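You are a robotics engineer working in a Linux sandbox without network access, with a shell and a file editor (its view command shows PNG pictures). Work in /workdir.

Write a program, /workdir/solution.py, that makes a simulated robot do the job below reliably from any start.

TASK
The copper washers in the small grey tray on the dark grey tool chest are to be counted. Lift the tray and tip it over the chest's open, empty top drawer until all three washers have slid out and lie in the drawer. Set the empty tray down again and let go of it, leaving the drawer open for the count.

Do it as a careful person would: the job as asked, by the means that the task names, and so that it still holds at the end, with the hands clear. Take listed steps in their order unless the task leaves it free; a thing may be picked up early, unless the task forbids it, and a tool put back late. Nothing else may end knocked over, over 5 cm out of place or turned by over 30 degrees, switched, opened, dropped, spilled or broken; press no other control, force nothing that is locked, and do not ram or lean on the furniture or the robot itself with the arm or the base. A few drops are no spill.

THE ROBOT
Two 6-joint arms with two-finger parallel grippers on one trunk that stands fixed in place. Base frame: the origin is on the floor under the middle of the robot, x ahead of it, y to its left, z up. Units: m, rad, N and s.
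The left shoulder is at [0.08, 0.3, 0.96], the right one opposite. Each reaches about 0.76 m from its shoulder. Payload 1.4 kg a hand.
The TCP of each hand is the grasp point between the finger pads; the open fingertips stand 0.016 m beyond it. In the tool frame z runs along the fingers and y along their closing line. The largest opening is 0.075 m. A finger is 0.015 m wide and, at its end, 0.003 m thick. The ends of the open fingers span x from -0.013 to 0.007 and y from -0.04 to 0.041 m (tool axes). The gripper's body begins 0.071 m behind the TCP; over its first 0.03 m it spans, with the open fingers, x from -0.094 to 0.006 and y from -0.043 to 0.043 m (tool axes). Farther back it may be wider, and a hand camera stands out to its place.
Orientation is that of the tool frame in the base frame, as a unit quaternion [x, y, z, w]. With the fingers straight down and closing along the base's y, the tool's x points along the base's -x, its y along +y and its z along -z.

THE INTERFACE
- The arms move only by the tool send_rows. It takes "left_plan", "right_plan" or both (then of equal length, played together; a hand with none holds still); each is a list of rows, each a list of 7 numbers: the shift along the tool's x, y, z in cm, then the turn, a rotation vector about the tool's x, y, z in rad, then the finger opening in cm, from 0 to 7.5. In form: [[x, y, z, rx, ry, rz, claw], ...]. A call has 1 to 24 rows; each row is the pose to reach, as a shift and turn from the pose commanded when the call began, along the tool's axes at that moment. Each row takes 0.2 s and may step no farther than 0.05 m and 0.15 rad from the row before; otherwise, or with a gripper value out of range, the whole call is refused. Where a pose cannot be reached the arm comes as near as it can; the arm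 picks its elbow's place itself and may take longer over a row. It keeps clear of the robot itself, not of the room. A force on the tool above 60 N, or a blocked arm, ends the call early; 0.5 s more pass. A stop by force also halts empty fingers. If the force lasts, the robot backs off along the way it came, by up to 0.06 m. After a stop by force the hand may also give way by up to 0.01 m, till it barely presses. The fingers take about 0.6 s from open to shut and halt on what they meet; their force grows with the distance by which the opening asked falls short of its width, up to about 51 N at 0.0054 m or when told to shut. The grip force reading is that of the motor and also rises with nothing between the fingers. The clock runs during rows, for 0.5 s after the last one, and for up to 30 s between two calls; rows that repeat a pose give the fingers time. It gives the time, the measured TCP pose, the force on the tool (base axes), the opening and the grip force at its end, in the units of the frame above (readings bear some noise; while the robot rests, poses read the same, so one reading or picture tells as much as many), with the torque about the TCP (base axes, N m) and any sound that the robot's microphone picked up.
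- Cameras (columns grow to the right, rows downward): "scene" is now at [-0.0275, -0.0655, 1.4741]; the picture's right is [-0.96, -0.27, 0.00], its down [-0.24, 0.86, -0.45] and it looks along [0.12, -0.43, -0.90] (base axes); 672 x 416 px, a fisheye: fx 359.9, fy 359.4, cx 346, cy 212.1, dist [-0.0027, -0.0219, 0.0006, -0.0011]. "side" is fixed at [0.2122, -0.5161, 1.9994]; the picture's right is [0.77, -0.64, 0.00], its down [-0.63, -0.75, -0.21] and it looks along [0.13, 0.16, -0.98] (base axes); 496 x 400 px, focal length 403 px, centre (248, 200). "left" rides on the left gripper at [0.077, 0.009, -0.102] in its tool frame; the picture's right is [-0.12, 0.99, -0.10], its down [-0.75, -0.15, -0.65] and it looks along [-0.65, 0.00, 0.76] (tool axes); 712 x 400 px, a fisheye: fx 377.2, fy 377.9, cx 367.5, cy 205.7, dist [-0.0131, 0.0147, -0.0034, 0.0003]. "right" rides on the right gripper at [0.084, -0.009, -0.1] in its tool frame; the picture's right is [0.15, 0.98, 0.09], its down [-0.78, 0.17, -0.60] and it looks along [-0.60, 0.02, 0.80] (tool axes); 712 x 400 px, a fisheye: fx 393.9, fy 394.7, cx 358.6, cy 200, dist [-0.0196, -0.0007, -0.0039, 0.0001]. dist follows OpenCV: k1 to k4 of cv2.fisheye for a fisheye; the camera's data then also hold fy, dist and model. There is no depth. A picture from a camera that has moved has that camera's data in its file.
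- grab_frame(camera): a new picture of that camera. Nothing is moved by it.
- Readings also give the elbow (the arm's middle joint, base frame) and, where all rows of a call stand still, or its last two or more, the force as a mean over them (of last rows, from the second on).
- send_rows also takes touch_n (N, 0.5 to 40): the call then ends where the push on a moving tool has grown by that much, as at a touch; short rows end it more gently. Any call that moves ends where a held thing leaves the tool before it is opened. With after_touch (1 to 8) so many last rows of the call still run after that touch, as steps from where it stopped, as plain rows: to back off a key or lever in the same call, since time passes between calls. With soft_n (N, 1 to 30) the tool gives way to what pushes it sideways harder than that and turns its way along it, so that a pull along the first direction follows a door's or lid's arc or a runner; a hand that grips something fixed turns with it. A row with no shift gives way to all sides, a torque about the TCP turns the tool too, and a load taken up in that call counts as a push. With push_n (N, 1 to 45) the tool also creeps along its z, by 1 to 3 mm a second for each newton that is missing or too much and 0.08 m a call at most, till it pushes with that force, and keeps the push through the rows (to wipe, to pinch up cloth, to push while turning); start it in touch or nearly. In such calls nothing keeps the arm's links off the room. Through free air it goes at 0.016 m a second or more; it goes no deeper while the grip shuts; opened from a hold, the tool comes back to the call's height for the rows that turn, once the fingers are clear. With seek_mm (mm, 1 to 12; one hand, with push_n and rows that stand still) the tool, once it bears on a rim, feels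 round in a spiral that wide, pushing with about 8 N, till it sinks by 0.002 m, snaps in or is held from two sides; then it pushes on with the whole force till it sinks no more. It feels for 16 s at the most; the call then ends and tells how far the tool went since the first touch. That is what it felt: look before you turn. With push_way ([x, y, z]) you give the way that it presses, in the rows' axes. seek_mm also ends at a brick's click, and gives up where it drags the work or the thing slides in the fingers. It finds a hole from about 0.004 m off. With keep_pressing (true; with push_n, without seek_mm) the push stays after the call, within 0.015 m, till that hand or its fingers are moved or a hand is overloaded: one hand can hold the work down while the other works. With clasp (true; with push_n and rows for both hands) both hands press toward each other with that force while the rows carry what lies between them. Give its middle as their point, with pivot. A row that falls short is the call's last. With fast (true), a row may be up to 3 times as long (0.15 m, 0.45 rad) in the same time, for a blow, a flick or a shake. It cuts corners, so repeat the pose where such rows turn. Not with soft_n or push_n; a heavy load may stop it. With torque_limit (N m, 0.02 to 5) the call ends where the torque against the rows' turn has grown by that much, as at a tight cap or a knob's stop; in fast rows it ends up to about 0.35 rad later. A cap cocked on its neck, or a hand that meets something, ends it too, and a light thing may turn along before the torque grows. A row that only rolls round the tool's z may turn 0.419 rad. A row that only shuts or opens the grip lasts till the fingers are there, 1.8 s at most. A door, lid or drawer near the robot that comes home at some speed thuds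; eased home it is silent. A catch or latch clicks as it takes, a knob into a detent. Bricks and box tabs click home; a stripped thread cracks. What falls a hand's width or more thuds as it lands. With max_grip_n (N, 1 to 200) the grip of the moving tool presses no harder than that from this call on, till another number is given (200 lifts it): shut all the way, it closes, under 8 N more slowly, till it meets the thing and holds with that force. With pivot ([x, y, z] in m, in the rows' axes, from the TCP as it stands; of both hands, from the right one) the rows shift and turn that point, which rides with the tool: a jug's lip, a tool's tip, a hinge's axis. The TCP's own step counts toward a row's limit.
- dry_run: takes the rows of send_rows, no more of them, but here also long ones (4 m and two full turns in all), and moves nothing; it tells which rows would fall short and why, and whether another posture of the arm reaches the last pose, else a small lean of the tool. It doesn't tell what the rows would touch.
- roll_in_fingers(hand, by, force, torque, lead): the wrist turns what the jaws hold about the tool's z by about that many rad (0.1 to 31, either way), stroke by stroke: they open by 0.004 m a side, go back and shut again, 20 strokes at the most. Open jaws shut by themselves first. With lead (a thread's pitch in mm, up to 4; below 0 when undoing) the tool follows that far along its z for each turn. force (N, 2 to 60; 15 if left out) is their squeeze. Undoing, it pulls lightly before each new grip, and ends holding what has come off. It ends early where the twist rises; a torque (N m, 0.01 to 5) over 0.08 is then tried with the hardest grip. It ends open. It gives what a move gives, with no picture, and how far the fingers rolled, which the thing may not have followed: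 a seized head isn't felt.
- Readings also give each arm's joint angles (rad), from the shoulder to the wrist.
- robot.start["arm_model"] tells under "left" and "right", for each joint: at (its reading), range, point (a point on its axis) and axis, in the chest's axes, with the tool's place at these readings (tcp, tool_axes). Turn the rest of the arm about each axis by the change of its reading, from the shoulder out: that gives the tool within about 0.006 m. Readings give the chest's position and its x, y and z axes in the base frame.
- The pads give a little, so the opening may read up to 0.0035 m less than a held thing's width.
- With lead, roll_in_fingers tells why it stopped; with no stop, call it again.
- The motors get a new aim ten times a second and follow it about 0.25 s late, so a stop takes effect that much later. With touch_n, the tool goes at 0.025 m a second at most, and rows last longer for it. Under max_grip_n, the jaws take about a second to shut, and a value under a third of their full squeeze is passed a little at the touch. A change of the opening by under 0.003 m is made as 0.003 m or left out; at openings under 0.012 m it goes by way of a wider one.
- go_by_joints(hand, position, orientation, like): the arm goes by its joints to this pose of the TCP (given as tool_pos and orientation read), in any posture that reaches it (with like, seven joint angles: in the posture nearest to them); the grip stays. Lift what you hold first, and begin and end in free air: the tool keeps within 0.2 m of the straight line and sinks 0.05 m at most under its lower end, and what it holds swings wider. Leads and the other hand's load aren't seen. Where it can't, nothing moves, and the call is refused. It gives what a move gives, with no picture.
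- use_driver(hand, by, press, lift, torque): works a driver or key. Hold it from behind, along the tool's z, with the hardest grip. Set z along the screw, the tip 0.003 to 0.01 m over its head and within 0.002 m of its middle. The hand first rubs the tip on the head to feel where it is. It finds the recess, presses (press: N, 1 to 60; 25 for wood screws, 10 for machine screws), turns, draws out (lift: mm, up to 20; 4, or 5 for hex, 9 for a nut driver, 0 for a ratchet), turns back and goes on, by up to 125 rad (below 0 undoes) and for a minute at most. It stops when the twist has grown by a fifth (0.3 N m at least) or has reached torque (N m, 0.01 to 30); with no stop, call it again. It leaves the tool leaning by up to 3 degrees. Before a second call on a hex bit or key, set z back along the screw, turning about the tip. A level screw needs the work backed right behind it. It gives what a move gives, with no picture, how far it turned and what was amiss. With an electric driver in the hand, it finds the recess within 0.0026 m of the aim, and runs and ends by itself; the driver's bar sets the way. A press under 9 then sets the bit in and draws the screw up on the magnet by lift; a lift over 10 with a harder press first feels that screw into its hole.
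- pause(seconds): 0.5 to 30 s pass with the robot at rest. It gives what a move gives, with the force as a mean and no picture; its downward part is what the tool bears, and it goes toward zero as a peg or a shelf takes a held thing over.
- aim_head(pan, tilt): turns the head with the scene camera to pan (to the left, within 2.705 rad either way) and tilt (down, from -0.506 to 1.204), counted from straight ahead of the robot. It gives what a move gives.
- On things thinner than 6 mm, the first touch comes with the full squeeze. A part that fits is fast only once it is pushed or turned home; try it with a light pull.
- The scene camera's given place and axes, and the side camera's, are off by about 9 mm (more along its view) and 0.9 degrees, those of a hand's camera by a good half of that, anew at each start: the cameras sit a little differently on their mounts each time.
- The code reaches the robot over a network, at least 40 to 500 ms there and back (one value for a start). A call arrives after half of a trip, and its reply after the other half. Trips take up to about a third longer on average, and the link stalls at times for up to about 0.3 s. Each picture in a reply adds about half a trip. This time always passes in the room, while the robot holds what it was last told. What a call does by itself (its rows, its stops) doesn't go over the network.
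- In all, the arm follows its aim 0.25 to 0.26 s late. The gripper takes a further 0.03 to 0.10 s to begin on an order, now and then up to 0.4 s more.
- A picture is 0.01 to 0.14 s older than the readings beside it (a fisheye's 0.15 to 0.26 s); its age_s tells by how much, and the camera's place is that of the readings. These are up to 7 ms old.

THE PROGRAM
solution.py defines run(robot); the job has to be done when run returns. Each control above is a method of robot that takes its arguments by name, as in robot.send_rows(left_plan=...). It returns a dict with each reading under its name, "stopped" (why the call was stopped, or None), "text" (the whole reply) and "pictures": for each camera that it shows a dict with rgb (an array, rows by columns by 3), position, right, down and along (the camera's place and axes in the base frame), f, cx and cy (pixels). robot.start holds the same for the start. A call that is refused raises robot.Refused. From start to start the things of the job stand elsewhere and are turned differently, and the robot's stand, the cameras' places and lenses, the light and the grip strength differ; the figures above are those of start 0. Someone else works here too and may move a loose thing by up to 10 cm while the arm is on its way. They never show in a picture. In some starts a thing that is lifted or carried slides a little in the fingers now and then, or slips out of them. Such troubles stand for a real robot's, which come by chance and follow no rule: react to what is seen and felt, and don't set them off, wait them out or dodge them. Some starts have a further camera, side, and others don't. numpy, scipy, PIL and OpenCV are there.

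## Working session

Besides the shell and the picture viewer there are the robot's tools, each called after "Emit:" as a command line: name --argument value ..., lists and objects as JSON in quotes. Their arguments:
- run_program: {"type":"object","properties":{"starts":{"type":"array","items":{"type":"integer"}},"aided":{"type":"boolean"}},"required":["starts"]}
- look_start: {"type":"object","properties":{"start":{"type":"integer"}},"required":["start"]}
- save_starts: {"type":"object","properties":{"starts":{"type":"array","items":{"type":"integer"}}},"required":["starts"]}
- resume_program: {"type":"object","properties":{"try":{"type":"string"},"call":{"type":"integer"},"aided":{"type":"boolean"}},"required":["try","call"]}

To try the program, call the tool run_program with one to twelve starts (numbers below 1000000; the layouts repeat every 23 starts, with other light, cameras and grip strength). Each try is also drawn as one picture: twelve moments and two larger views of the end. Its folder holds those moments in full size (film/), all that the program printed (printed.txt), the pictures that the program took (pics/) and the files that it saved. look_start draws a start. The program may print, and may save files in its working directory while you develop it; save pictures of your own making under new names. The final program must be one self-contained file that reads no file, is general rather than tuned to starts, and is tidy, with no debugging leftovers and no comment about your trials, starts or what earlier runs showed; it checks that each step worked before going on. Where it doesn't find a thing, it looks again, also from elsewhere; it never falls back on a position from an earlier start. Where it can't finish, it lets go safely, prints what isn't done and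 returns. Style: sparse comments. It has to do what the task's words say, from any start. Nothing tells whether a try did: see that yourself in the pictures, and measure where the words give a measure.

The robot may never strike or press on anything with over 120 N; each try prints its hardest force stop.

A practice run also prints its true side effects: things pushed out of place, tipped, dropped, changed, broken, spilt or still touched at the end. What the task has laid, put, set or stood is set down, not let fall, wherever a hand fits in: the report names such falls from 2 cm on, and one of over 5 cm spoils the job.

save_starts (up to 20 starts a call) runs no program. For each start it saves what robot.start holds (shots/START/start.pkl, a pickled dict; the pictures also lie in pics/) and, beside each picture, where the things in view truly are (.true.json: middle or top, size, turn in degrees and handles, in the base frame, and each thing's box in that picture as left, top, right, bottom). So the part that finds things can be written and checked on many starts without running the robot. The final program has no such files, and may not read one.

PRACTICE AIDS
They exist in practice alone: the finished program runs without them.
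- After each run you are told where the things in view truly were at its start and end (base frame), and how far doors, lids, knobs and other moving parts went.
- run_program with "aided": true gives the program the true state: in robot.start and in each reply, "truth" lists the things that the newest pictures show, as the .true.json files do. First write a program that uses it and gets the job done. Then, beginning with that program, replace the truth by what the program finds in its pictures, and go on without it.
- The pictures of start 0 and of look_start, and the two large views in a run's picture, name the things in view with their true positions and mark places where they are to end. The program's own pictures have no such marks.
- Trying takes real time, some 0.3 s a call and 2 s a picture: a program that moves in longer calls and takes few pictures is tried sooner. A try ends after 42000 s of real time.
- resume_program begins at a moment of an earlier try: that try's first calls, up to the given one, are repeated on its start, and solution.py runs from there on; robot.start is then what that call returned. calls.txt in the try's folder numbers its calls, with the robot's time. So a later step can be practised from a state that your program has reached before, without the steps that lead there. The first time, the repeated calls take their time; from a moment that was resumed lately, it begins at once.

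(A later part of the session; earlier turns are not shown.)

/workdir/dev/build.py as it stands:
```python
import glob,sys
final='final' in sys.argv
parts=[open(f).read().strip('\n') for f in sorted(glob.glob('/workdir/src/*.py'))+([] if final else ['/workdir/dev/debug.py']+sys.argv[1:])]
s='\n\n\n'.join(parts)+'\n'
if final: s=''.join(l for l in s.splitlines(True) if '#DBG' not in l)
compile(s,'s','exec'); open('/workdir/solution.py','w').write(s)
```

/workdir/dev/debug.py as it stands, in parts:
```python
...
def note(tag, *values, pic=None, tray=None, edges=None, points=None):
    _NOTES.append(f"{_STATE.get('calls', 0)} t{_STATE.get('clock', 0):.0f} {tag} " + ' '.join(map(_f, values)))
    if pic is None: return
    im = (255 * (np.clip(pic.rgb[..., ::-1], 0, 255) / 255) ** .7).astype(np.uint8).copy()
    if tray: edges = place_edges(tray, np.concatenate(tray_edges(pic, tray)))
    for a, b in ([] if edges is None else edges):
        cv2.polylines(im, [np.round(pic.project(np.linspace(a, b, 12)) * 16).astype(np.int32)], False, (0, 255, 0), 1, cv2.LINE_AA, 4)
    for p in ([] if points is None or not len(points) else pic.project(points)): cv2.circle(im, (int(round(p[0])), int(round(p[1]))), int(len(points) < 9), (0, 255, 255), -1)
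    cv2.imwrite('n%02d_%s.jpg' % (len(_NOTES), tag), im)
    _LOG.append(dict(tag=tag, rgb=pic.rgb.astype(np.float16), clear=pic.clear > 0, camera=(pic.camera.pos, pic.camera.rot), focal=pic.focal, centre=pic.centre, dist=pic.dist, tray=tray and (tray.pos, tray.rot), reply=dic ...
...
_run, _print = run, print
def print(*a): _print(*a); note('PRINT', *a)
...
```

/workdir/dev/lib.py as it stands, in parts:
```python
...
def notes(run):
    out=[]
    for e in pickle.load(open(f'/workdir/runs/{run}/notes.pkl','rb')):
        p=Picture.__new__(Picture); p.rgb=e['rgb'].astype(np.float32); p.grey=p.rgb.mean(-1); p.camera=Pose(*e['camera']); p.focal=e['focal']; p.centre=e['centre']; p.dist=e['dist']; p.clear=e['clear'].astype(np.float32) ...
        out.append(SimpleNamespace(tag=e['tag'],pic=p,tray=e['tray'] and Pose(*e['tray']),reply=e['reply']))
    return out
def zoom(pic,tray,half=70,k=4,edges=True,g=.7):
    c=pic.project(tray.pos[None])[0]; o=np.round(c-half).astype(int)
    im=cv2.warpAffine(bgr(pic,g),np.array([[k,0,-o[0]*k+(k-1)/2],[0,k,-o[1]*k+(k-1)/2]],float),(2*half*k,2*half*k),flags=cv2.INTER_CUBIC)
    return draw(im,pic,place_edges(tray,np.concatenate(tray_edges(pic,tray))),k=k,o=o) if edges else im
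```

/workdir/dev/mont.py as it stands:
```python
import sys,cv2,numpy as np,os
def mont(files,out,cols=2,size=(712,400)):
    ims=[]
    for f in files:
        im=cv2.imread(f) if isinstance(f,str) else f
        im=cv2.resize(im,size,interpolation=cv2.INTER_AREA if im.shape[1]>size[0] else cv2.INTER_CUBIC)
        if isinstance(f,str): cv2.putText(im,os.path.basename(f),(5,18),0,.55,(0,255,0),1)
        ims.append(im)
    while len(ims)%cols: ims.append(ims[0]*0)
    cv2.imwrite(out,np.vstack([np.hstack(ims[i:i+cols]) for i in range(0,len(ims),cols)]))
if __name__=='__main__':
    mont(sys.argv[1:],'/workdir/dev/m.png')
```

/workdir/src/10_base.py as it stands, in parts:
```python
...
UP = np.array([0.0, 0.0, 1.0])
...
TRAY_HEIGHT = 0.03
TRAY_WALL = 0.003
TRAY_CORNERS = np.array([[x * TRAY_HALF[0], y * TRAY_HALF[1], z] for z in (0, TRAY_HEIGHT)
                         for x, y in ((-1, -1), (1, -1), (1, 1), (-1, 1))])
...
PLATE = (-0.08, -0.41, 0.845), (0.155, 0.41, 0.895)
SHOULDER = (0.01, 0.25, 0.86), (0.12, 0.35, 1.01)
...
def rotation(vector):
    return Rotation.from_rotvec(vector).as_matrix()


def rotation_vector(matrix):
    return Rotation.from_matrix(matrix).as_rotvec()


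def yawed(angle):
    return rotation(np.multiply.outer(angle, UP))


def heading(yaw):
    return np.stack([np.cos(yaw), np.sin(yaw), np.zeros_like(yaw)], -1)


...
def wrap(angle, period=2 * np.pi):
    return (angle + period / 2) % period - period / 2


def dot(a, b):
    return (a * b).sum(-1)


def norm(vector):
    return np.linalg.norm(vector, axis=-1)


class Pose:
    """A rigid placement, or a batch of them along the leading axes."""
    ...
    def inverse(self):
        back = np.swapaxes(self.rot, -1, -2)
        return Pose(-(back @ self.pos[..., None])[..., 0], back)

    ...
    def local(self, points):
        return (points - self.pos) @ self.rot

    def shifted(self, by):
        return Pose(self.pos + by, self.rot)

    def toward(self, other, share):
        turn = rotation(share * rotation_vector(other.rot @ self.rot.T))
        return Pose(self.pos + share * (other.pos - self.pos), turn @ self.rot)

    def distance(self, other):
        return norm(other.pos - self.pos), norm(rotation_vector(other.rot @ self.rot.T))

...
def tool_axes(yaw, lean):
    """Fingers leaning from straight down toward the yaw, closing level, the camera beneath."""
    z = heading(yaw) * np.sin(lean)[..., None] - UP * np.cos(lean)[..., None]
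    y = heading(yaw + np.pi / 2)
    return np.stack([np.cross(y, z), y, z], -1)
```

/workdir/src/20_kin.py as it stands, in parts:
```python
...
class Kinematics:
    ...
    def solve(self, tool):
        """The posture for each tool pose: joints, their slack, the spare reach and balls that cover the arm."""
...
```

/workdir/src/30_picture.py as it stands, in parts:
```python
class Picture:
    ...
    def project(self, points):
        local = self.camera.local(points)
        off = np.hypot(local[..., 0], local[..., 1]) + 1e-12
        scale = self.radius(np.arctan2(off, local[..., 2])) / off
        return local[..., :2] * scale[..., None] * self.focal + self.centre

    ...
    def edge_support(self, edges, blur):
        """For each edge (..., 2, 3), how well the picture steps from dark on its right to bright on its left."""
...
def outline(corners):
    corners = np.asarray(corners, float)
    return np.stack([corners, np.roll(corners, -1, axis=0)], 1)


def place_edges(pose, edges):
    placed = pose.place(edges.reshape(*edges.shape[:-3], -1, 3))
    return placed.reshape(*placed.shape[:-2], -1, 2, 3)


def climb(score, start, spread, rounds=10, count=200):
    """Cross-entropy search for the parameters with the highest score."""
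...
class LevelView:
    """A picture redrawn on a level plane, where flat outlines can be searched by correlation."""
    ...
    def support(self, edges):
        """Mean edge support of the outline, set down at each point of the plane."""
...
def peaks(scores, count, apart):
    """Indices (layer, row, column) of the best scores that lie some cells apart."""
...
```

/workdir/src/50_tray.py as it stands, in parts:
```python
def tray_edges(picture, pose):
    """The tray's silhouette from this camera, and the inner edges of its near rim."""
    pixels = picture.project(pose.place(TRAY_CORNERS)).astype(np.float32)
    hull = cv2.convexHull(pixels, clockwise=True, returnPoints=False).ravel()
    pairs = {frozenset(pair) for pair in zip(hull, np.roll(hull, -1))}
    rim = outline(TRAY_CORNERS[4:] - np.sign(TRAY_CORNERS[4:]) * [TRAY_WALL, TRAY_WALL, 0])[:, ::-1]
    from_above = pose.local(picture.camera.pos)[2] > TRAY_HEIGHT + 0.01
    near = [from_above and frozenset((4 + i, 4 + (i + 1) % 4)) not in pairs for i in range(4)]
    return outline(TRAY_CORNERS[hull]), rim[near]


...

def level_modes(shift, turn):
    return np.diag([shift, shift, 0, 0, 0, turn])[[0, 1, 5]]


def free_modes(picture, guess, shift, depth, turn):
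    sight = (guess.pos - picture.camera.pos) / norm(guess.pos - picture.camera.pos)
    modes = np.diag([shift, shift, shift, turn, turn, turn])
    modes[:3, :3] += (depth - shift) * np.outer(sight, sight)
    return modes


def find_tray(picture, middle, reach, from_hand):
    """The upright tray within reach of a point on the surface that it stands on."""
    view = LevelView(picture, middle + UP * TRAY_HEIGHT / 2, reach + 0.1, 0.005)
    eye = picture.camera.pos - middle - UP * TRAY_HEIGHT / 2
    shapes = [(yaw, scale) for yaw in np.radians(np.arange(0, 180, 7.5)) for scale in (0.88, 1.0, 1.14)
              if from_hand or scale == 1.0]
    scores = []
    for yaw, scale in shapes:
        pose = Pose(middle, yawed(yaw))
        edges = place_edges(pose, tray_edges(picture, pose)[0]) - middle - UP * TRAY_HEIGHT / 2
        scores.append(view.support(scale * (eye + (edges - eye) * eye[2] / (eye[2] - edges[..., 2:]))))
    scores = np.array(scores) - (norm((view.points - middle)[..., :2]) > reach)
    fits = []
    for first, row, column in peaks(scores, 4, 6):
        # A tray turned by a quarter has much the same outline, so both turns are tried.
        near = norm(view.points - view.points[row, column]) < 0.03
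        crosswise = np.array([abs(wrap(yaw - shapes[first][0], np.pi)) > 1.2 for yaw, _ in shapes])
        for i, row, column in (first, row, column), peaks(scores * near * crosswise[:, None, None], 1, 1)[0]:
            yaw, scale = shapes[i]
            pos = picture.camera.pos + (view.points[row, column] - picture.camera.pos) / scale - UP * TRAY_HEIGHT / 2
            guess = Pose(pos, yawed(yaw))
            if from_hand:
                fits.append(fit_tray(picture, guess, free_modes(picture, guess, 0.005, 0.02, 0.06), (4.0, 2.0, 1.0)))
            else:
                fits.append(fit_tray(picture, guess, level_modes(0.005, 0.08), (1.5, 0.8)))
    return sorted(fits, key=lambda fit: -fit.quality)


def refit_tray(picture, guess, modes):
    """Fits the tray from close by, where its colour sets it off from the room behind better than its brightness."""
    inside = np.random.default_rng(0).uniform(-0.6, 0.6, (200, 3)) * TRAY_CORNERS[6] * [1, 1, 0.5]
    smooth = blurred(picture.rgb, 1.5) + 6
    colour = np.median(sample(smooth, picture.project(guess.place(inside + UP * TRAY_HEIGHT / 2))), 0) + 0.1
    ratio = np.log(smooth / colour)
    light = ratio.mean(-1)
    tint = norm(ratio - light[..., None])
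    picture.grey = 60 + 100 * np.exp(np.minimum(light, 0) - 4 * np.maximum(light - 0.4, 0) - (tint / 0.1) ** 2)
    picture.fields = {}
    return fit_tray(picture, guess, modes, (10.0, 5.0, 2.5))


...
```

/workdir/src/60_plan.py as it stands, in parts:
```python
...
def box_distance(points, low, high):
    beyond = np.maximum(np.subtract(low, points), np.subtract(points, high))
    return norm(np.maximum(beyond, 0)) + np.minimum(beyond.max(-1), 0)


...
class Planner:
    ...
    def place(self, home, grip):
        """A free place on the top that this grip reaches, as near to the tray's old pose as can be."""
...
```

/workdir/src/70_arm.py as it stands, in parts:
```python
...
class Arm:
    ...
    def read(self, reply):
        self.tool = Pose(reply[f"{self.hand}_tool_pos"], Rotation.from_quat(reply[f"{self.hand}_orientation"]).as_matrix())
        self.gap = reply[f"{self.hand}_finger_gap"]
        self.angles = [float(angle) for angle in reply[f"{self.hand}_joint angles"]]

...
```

```bash
cd /workdir && cat > dev/exp7.py <<'EOF'
def _run(robot):
    arm = Arm(robot, "left")
    send = robot.r.send_rows
    def show(goal, step=0.012):
        shift, turn = arm.aim.distance(goal)
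        count = int(max(shift / step, turn / 0.12)) + 1
        steps = [arm.aim.inverse() @ arm.aim.toward(goal, (i + 1) / count) for i in range(count)]
        rows = [np.r_[100 * s.pos, rotation_vector(s.rot), 3.2].tolist() for s in steps]
        r = send(left_plan=rows); arm.read(r); arm.aim = goal
        _print(count, goal.pos, arm.tool.pos, r['stopped'], [k for k in r if not k.startswith(('left', 'right'))], r['text'][:420].replace('\n', ' | '), '\n')
    show(arm.aim.shifted(-0.2 * UP))
    show(arm.aim)
    show(arm.aim.shifted(0.05 * UP))
EOF
python dev/build.py dev/exp7.py
```

```text
(no output)
```

Emit:
resume_program --try "011_start20" --call 98

```text
start 20: the program ran to its end; ended at 152 s after 4 calls; force stops 0; side effects: none; picture: runs/012_start20/film.png
truly, at the start (base frame, m): bolt tray middle [0.373, 0.72, 0.864], turned 44.0 degrees; grey chest first drawer inside top [0.269, 0.608, 0.698], turned -24.0 degrees; sealing washer middle [0.359, 0.706, 0.854], turned 44.0 degrees; sealing washer middle [0.375, 0.746, 0.854], turned 44.0 degrees; sealing washer middle [0.402, 0.719, 0.854], turned 44.0 degrees; grey chest first drawer middle [0.252, 0.57, 0.723], slid to 0.22 (shut 0.0, open 0.312); paste tin middle [0.221, 0.832, 0.897], turned -45.0 degrees; balance weight middle [0.625, -0.314, 0.795], turned -34.0 degrees; grey chest second drawer middle [0.34, 0.772, 0.623], slid to 0.0 (shut 0.0, open 0.312); balance weight middle [0.725, -0.38, 0.795], turned -34.0 degrees; pliers middle [0.784, -0.252, 0.794], turned 36.0 degrees; grey chest third drawer middle [0.34, 0.772, 0.523], slid to 0.0 (shut 0.0, open 0.312); wax tub middle [0.246, 1.028, 0.894], turned -17.0 degrees
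truly, at the end (base frame, m): bolt tray middle [0.311, 0.533, 0.713], turned 53.0 degrees; grey chest first drawer inside top [0.269, 0.608, 0.698], turned -24.0 degrees; sealing washer middle [0.182, 0.555, 0.699], turned 171.0 degrees; sealing washer middle [0.194, 0.5, 0.699], turned 96.0 degrees; sealing washer middle [0.188, 0.577, 0.701], turned 164.0 degrees; grey chest first drawer middle [0.252, 0.57, 0.723], slid to 0.2201 (shut 0.0, open 0.312); paste tin middle [0.221, 0.832, 0.897], turned -45.0 degrees; grey chest second drawer middle [0.34, 0.772, 0.623], slid to 0.0 (shut 0.0, open 0.312); grey chest third drawer middle [0.34, 0.772, 0.523], slid to 0.0 (shut 0.0, open 0.312)
truly, parts that move: grey chest first drawer slides from 0 (shut) to 312 (open) mm: 220 at the start, 220 to 220.1 on the way, 220.1 at the end; grey chest second drawer slides from 0 (shut) to 312 (open) mm: 0 at the start, 0 to 0 on the way, 0 at the end; grey chest third drawer slides from 0 (shut) to 312 (open) mm: 0 at the start, 0 to 0 on the way, 0 at the end
17 [0.248 0.54  0.744] [0.248 0.544 0.853] None ['stopped', 'text', 'clock', 'chest position', 'chest axes', 'head pan, tilt', 'pictures'] clock: 148.7 | left_tool_pos: [0.2478, 0.5441, 0.8532] | left_orientation: [-0.373, 0.84, 0.188, 0.347] | left_force: [0.2, 0.1, 2.1] | left_moment: [-0.02, 0.05, 0.02] | left_finger_gap: 0.0319 | left_grasp_force: 0.1 | left_joint angles: [-0.901, -0.162, 0.0, 2.712, -0.222, 1.581, -0.068] | left_elbow: [0.046, 0.2819, 1.2212] | left hand out of reach, approached as far as the arm can: row 9 (row 9: the arm would meet the robot's bod 

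1 [0.248 0.54  0.744] [0.248 0.544 0.853] None ['stopped', 'text', 'clock', 'chest position', 'chest axes', 'head pan, tilt', 'pictures'] clock: 149.7 | left_tool_pos: [0.2478, 0.5441, 0.8532] | left_orientation: [-0.373, 0.84, 0.188, 0.347] | left_force: [-0.9, -1.0, 3.4] | left_mean force: [-0.19, -0.11, 2.35] | left_moment: [-0.08, 0.0, -0.01] | left_finger_gap: 0.0319 | left_grasp_force: 0.0 | left_joint angles: [-0.901, -0.162, 0.0, 2.712, -0.222, 1.581, -0.068] | left_elbow: [0.046, 0.2819, 1.2212] | right_tool_pos: [0.2629, -0.3852, 1.0601] | right_orientation: [0.19 

5 [0.248 0.54  0.794] [0.246 0.542 0.896] None ['stopped', 'text', 'clock', 'chest position', 'chest axes', 'head pan, tilt', 'pictures'] clock: 151.4 | left_tool_pos: [0.2458, 0.5416, 0.8959] | left_orientation: [-0.374, 0.842, 0.186, 0.343] | left_force: [1.5, -0.1, -4.5] | left_moment: [0.04, -0.07, 0.01] | left_finger_gap: 0.0319 | left_grasp_force: 0.1 | left_joint angles: [-0.901, -0.311, 0.0, 2.602, 0.051, 1.581, -0.068] | left_elbow: [0.022, 0.2519, 1.2111] | right_tool_pos: [0.2629, -0.3852, 1.0601] | right_orientation: [0.194, 0.95, -0.049, 0.239] | right_force: [
```

```bash
cd /workdir && cat > dev/exp8.py <<'EOF'
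def _run(robot):
    arm = Arm(robot, "left"); K = arm.model
    rnd = np.random.default_rng(1); out = []
    while len(out) < 260:
        yaw = rnd.uniform(-0.6, 1.7); r = rnd.uniform(0.18, 0.45)
        goal = Pose([*(K.base + r * heading(yaw))[:2], rnd.uniform(0.7, 0.95)], tool_axes(yaw + rnd.uniform(-1.5, 1.5), rnd.uniform(-0.3, 1.1)))
        p = K.solve(goal)
        d = np.array([(box_distance(p.balls, *b) - p.radii) for b in (PLATE, SHOULDER)])
        if p.slack < 0.1 or not -0.01 < d.min() < 0.06: continue
        s = arm.aim.inverse() @ goal; u = arm.aim.inverse() @ goal.shifted(0.12 * heading(yaw))
        rep = robot.r.dry_run(left_plan=[np.r_[100 * x.pos, rotation_vector(x.rot), 3.2].tolist() for x in (u, s)])
        out.append((d, p.joints, rep['text']))
    pickle.dump(out, open('dry.pkl', 'wb'))
EOF
python dev/build.py dev/exp8.py
```

```text
(no output)
```

Emit:
resume_program --try "011_start20" --call 98

```text
start 20: the program ran to its end; ended at 179 s after 261 calls; force stops 0; side effects: none; picture: runs/013_start20/film.png
truly, at the start (base frame, m): bolt tray middle [0.373, 0.72, 0.864], turned 44.0 degrees; grey chest first drawer inside top [0.269, 0.608, 0.698], turned -24.0 degrees; sealing washer middle [0.359, 0.706, 0.854], turned 44.0 degrees; sealing washer middle [0.375, 0.746, 0.854], turned 44.0 degrees; sealing washer middle [0.402, 0.719, 0.854], turned 44.0 degrees; grey chest first drawer middle [0.252, 0.57, 0.723], slid to 0.22 (shut 0.0, open 0.312); paste tin middle [0.221, 0.832, 0.897], turned -45.0 degrees; balance weight middle [0.625, -0.314, 0.795], turned -34.0 degrees; grey chest second drawer middle [0.34, 0.772, 0.623], slid to 0.0 (shut 0.0, open 0.312); balance weight middle [0.725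, -0.38, 0.795], turned -34.0 degrees; pliers middle [0.784, -0.252, 0.794], turned 36.0 degrees; grey chest third drawer middle [0.34, 0.772, 0.523], slid to 0.0 (shut 0.0, open 0.312); wax tub middle [0.246, 1.028, 0.894], turned -17.0 degrees
truly, at the end (base frame, m): bolt tray middle [0.311, 0.533, 0.713], turned 53.0 degrees; grey chest first drawer inside top [0.269, 0.608, 0.698], turned -24.0 degrees; sealing washer middle [0.182, 0.555, 0.699], turned 171.0 degrees; sealing washer middle [0.194, 0.5, 0.699], turned 96.0 degrees; sealing washer middle [0.188, 0.577, 0.701], turned 164.0 degrees; grey chest first drawer middle [0.252, 0.57, 0.723], slid to 0.2201 (shut 0.0, open 0.312); paste tin middle [0.221, 0.832, 0.897], turned -45.0 degrees; grey chest second drawer middle [0.34, 0.772, 0.623], slid to 0.0 (shut 0.0, open 0.312)
truly, parts that move: grey chest first drawer slides from 0 (shut) to 312 (open) mm: 220 at the start, 220 to 220.1 on the way, 220.1 at the end; grey chest second drawer slides from 0 (shut) to 312 (open) mm: 0 at the start, 0 to 0 on the way, 0 at the end; grey chest third drawer slides from 0 (shut) to 312 (open) mm: 0 at the start, 0 to 0 on the way, 0 at the end
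```

```bash
cd /workdir && python - <<'EOF'
import pickle,glob,numpy as np,collections,re
o=pickle.load(open(sorted(glob.glob('runs/*/dry.pkl'))[-1],'rb'))
c=collections.Counter(re.sub(r'[\d.]+','#',t)[:150] for d,j,t in o)
for k,v in c.most_common(6): print(v,k)
B=[(round(d.min(),3),np.unravel_index(d.argmin(),d.shape)) for d,j,t in o if 'body' in t and 'row 1' not in t]
print(sorted([(float(a),int(b[0]),int(b[1])) for a,b in B]))
print(sorted([round(float(d.min()),3) for d,j,t in o if 'body' not in t and 'short by' not in t])[:30])
EOF
```

```text
223 every row is in reach
35 left hand would fall short: row # (row #: the arm would meet the robot's body; short by # m and # rad; no clear posture reaches the last pose from her
1 left hand would fall short: row #, # (row #: the arm would meet the robot's body; short by # m and # rad; no clear posture reaches the last pose from 
1 left hand would fall short: row #, # (row #: the arm would meet the robot's body; short by # m and # rad; another posture of the arm reaches the last 
[(-0.008, 0, 12), (-0.006, 0, 12), (-0.006, 0, 12), (-0.006, 0, 12), (-0.004, 0, 10), (-0.003, 0, 8), (-0.003, 0, 12), (-0.002, 0, 8), (-0.001, 0, 12), (-0.001, 0, 12), (-0.001, 0, 15), (-0.0, 0, 12), (-0.0, 1, 12), (0.001, 0, 8), (0.001, 0, 12), (0.002, 0, 12), (0.003, 0, 6), (0.007, 0, 12), (0.011, 0, 2), (0.012, 0, 2), (0.012, 0, 12), (0.014, 0, 12), (0.014, 0, 12), (0.014, 0, 15), (0.016, 0, 2), (0.017, 0, 11), (0.017, 0, 12), (0.017, 0, 12), (0.018, 0, 12), (0.018, 1, 15), (0.022, 0, 12), (0.023, 0, 12), (0.024, 0, 8), (0.027, 0, 2), (0.035, 0, 12)]
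[-0.009, -0.009, -0.007, -0.004, -0.004, -0.003, -0.002, -0.002, -0.002, -0.002, -0.001, 0.001, 0.002, 0.003, 0.003, 0.004, 0.004, 0.005, 0.005, 0.007, 0.007, 0.007, 0.008, 0.008, 0.009, 0.009, 0.01, 0.011, 0.011, 0.012]
```

```bash
cd /workdir && grep -l "out of reach" runs/*/notes.txt runs/*/printed.txt; cat dev/t_plan.py; cp -r src dev/src_bak1
python - <<'EOF'
import re
def sub(f,a,b,n=1):
    s=open(f).read(); assert s.count(a)>=1,(f,a); open(f,'w').write(s.replace(a,b) if n==0 else s.replace(a,b,n))
f='/workdir/src/50_tray.py'
s=open(f).read()
i=s.index('def tray_edges'); j=s.index('def level_modes')
s=s[:i]+'''def body_edges(picture, pose, _blur):
    """The tray's silhouette from this camera and, as further hints, the inner edges of its near rim."""
    pixels = picture.project(pose.place(TRAY_CORNERS)).astype(np.float32)
    hull = cv2.convexHull(pixels, clockwise=True, returnPoints=False).ravel()
    pairs = {frozenset(pair) for pair in zip(hull, np.roll(hull, -1))}
    from_above = pose.local(picture.camera.pos)[2] > TRAY_HEIGHT + 0.01
    near = [from_above and frozenset((4 + i, 4 + (i + 1) % 4)) not in pairs for i in range(4)]
    return outline(TRAY_CORNERS[hull]), rim_outline(TRAY_WALL)[near, ::-1]


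def rim_edges(picture, pose, blur):
    """Both flanks of the bright rim, which is all that sets the tray off from the drawer's pale floor."""
    flank = np.hypot(TRAY_WALL / 2, blur * norm(pose.pos - picture.camera.pos) / picture.focal[0])
    return np.concatenate([rim_outline(TRAY_WALL / 2 - flank), rim_outline(TRAY_WALL / 2 + flank)[:, ::-1]]), []


def rim_outline(inset):
    return outline(TRAY_CORNERS[4:] - np.sign(TRAY_CORNERS[4:]) * [inset, inset, 0])


def fit_tray(picture, guess, model, modes, blurs):
    """Fits the model's edges. Each mode is a likely error of the guess: a shift and a rotation vector."""
    def poses(trials):
        change = trials @ modes
        return Pose(guess.pos + change[..., :3], rotation(change[..., 3:]) @ guess.rot)

    best = np.zeros(len(modes))
    for blur in blurs:
        main, hints = model(picture, poses(best), blur)
        edges = np.array([*main, *hints])
        weights = np.sqrt(norm(np.diff(picture.project(place_edges(poses(best), edges)), axis=1))[:, 0])
        weights /= weights[:len(main)].sum()

        def score(trials):
            return picture.edge_support(place_edges(poses(trials), edges), blur) @ weights - 0.003 * dot(trials, trials)

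        best = climb(score, best, np.full(len(modes), (blur / blurs[0]) ** 0.8), 4 + 2 * len(modes))
    tray = poses(best)
    tray.quality = picture.edge_support(place_edges(tray, main), blurs[-1]) @ weights[:len(main)]
    return tray


'''+s[j:]
i=s.index('def find_tray'); j=s.index('def refit_tray')
s=s[:i]+'''def find_tray(picture, middle, reach, model, from_hand):
    """Fits of the upright tray within reach of a point on the surface that it stands on, the best first."""
    half = UP * TRAY_HEIGHT / 2
    view = LevelView(picture, middle + half, reach + 0.1, 0.005)
    eye = picture.camera.pos - middle - half
    scales = 1 / (1 - np.linspace(-0.03, 0.045, 6) / max(eye[2], 0.12)) if from_hand else [1.0]
    shapes = list(product(np.radians(np.arange(0, 180, 7.5)), scales))
    scores = []
    for yaw, scale in shapes:
        pose = Pose(middle, yawed(yaw))
        edges = place_edges(pose, model(picture, pose, view.step * picture.focal[0] / norm(eye))[0]) - middle - half
        scores.append(view.support(scale * (eye + (edges - eye) * eye[2] / (eye[2] - edges[..., 2:]))))
    scores = np.array(scores) - (norm((view.points - middle)[..., :2]) > reach)
    fits = []
    for first, row, column in peaks(scores, 4, 6):
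        # A tray turned by a quarter has much the same outline, so both turns are tried.
        near = norm(view.points - view.points[row, column]) < 0.03
        crosswise = np.array([abs(wrap(yaw - shapes[first][0], np.pi)) > 1.2 for yaw, _ in shapes])
        for i, row, column in (first, row, column), peaks(scores * near * crosswise[:, None, None], 1, 1)[0]:
            yaw, scale = shapes[i]
            pos = picture.camera.pos + (view.points[row, column] - picture.camera.pos) / scale - half
            guess = Pose(pos, yawed(yaw))
            modes = free_modes(picture, guess, 0.005, 0.02, 0.06) if from_hand else level_modes(0.005, 0.08)
            fits.append(fit_tray(picture, guess, model, modes, (4.0, 2.0, 1.0) if from_hand else (1.5, 0.8)))
    return sorted(fits, key=lambda fit: -fit.quality)


'''+s[j:]
s=s.replace("return fit_tray(picture, guess, modes, (10.0, 5.0, 2.5))","return fit_tray(picture, guess, body_edges, modes, (10.0, 5.0, 2.5))")
open(f,'w').write(s)
sub('/workdir/dev/debug.py','tray_edges(pic, tray)','body_edges(pic, tray, 0)')
sub('/workdir/dev/lib.py','tray_edges(pic,tray)','body_edges(pic,tray,0)')
EOF
cd dev && python - <<'EOF'
from lib import *
N=notes('011_start20')
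T=Pose([0.311,0.533,0.698],yawed(np.radians(53)))
for n in N[12:]:
    if n.tag=='sight' and n.tray.pos[2]<.75:
        t=time.time(); F=find_tray(n.pic,T.pos+[.03,.02,0],.15,rim_edges,True)
        print('hand',[(round(f.quality,2)) for f in F],F[0].pos,np.degrees([F[0].yaw,F[0].tilt]),round(time.time()-t,2))
    if n.tag=='spotted':
        F=find_tray(n.pic,T.pos,.3,rim_edges,False); print('scene',[(round(f.quality,2)) for f in F[:5]],F[0].pos,np.degrees(F[0].yaw))
for run in ['011_start57','011_start46','011_start0','011_start53','011_start62','010_start48','010_start54']:
    N=notes(run); sp=[n for n in N if n.tag=='spotted'][0]
    for n in [n for n in N if n.tag=='sight'][:3]:
        o=[]
        for m in (body_edges,rim_edges):
            f=find_tray(n.pic,sp.tray.pos,.15,m,True)[0]; o+=[round(f.quality,2),f.pos,np.degrees([f.yaw,f.tilt]).round(1)]
        print(run,*o)
EOF
```

```text
runs/011_start20/notes.txt
runs/012_start20/printed.txt
from lib import *
def clutter(T,c):
    g=level_grid(np.array([0,.2,0]),.3,.0075).reshape(-1,3); tray=c.local(true_tray(T['bolt tray']).pos)
    tin=c.local(np.array(T['paste tin']['centre'])) if 'paste tin' in T else tray+[-.17,0,0]
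    return g[(norm((g-tin)[:,:2])<.05)|(norm(g-[-.17,.31,0])<.07)]
def dense(P,k,grip,tools):
    Q=[k.solve(t).joints for t in tools]; ts=stacked([k.pose(q) for a,b in zip(Q,Q[1:]) for q in np.linspace(a,b,6)])
    post=k.solve(ts); pts=(ts@grip.inverse()).place(TRAY_POINTS)
    return np.array([P.room(post).min(),np.minimum(P.from_walls(pts),P.from_clutter(pts)).min(),post.slack.min(),np.abs(np.diff(Q,axis=0)).max(1).sum()])
if __name__=='__main__':
  for s in range(23):
    d,T=load_start(s); c=true_chest(T); tray=true_tray(T['bolt tray']); t=time.time()
    Ps=[Planner(Kinematics(d,h),c.pose,c.gap,clutter(T,c.pose)) for h in('left','right')]
    G=[P.grasp(tray,[]) for P in Ps]; i=np.argmin([g.cost for g in G]); P,g=Ps[i],G[i]; k=P.model
    v=P.viewpoint(tray.pos); up,out=P.way_out(tray,g.grip); po=P.pour(out,g.grip,TIPS); eye=np.array(d['pictures']['scene']['position']); sh=P.showing(out,g.grip,eye)
    post=k.solve(sh); sight=(sh@g.grip.inverse()).pos-eye; sight/=norm(sight); aside=((norm(np.cross(post.balls-eye,sight))-post.radii)/norm(post.balls-eye)).min()
    print(s,'LR'[i],g.grip.pos[:2],round(180-np.degrees(g.grip.tilt)),np.round([g.strain,G[1-i].cost],1),'view',round(180-np.degrees(v.tilt)),P.strain(k.solve(v),.04).round(1),'out',(out.pos-(tray@g.grip).pos)@c.pose.rot,'pour',po.strain.round(1),dense(P,k,g.grip,[out,*po.tools]),'show',aside.round(2),dense(P,k,g.grip,[out,sh]),round(time.time()-t,1))
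scene [np.float64(0.33), np.float64(0.32), np.float64(0.25), np.float64(0.24), np.float64(0.23)] [0.037 0.629 0.698] 67.31813612794583
hand [np.float64(0.84), np.float64(0.4), np.float64(0.34), np.float64(0.31), np.float64(0.3), np.float64(0.17), np.float64(0.15), np.float64(0.14)] [0.312 0.546 0.695] [49.192  1.941] 1.31
scene [np.float64(0.33), np.float64(0.32), np.float64(0.26), np.float64(0.24), np.float64(0.24)] [0.037 0.629 0.698] 67.31787553783741
hand [np.float64(0.86), np.float64(0.41), np.float64(0.34), np.float64(0.31), np.float64(0.3), np.float64(0.16), np.float64(0.14), np.float64(0.14)] [0.31  0.545 0.696] [49.084  2.155] 1.35
scene [np.float64(0.33), np.float64(0.32), np.float64(0.25), np.float64(0.24), np.float64(0.23)] [0.037 0.629 0.698] 67.31893991000724
hand [np.float64(0.87), np.float64(0.4), np.float64(0.34), np.float64(0.31), np.float64(0.31), np.float64(0.16), np.float64(0.15), np.float64(0.14)] [0.312 0.545 0.695] [49.214  1.894] 1.36
hand [np.float64(0.87), np.float64(0.4), np.float64(0.31), np.float64(0.3), np.float64(0.29), np.float64(0.18), np.float64(0.17), np.float64(0.17)] [0.308 0.545 0.697] [49.424  1.513] 1.39
hand [np.float64(0.85), np.float64(0.4), np.float64(0.33), np.float64(0.31), np.float64(0.2), np.float64(0.19), np.float64(0.15), np.float64(0.14)] [0.3   0.541 0.684] [49.112  2.094] 1.42
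hand [np.float64(0.77), np.float64(0.35), np.float64(0.31), np.float64(0.31), np.float64(0.28), np.float64(0.19), np.float64(0.13), np.float64(0.13)] [0.292 0.532 0.688] [49.501  1.437] 1.39
scene [np.float64(0.33), np.float64(0.32), np.float64(0.25), np.float64(0.24), np.float64(0.24)] [0.037 0.629 0.698] 67.28438754867065
hand [np.float64(0.85), np.float64(0.41), np.float64(0.33), np.float64(0.31), np.float64(0.3), np.float64(0.14), np.float64(0.14), np.float64(0.14)] [0.312 0.546 0.695] [49.133  1.938] 1.34
scene [np.float64(0.33), np.float64(0.32), np.float64(0.25), np.float64(0.25), np.float64(0.24)] [0.037 0.629 0.698] 67.31760982907313
hand [np.float64(0.85), np.float64(0.41), np.float64(0.34), np.float64(0.3), np.float64(0.3), np.float64(0.17), np.float64(0.14), np.float64(0.14)] [0.311 0.546 0.695] [49.117  1.588] 1.33
scene [np.float64(0.33), np.float64(0.32), np.float64(0.26), np.float64(0.24), np.float64(0.23)] [0.037 0.629 0.698] 67.3216949359316
hand [np.float64(0.84), np.float64(0.42), np.float64(0.33), np.float64(0.31), np.float64(0.3), np.float64(0.14), np.float64(0.14), np.float64(0.14)] [0.312 0.546 0.694] [48.966  2.129] 1.33
011_start57 0.88 [ 0.778 -0.215  0.865] [142.6   4.1] 0.7 [ 0.78  -0.215  0.863] [143.    4.1]
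011_start57 0.83 [ 0.779 -0.222  0.867] [142.6   5.4] 0.66 [ 0.779 -0.222  0.865] [143.    5.1]
011_start57 0.9 [ 0.778 -0.213  0.866] [142.1   3.5] 0.6 [ 0.78  -0.212  0.864] [142.8   3.4]
011_start46 0.9 [ 0.304 -0.768  0.83 ] [87.1  2.7] 0.83 [ 0.304 -0.767  0.829] [87.4  3.4]
011_start46 0.89 [ 0.298 -0.777  0.83 ] [82.9  3.1] 0.76 [ 0.298 -0.776  0.83 ] [83.2  3.8]
011_start0 0.93 [ 0.303 -0.767  0.829] [87.4  3.5] 0.8 [ 0.303 -0.766  0.828] [87.7  4. ]
011_start0 0.93 [ 0.304 -0.772  0.831] [83.1  3.6] 0.8 [ 0.305 -0.771  0.83 ] [83.3  4. ]
011_start53 0.91 [0.261 0.814 0.85 ] [40.8  2.2] 0.77 [0.261 0.814 0.849] [41.2  2.2]
011_start53 0.91 [0.257 0.81  0.853] [37.   2.3] 0.79 [0.256 0.81  0.852] [37.3  2.2]
011_start62 0.93 [ 0.643 -0.11   0.842] [171.4   3.5] 0.81 [ 0.642 -0.11   0.842] [171.6   3.2]
011_start62 0.92 [ 0.653 -0.113  0.842] [168.9   3.3] 0.83 [ 0.652 -0.113  0.842] [169.2   3. ]
010_start48 0.92 [ 0.683 -0.129  0.837] [175.7   2.4] 0.77 [ 0.682 -0.128  0.836] [176.    2.6]
010_start48 0.92 [ 0.695 -0.123  0.838] [170.9   2.3] 0.64 [ 0.694 -0.123  0.837] [171.6   2.6]
010_start54 0.84 [0.343 0.727 0.84 ] [88.5  4.2] 0.82 [0.343 0.726 0.84 ] [88.1  3.4]
010_start54 0.84 [0.349 0.74  0.852] [88.1  4.3] 0.71 [0.349 0.738 0.852] [87.9  3.3]
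```

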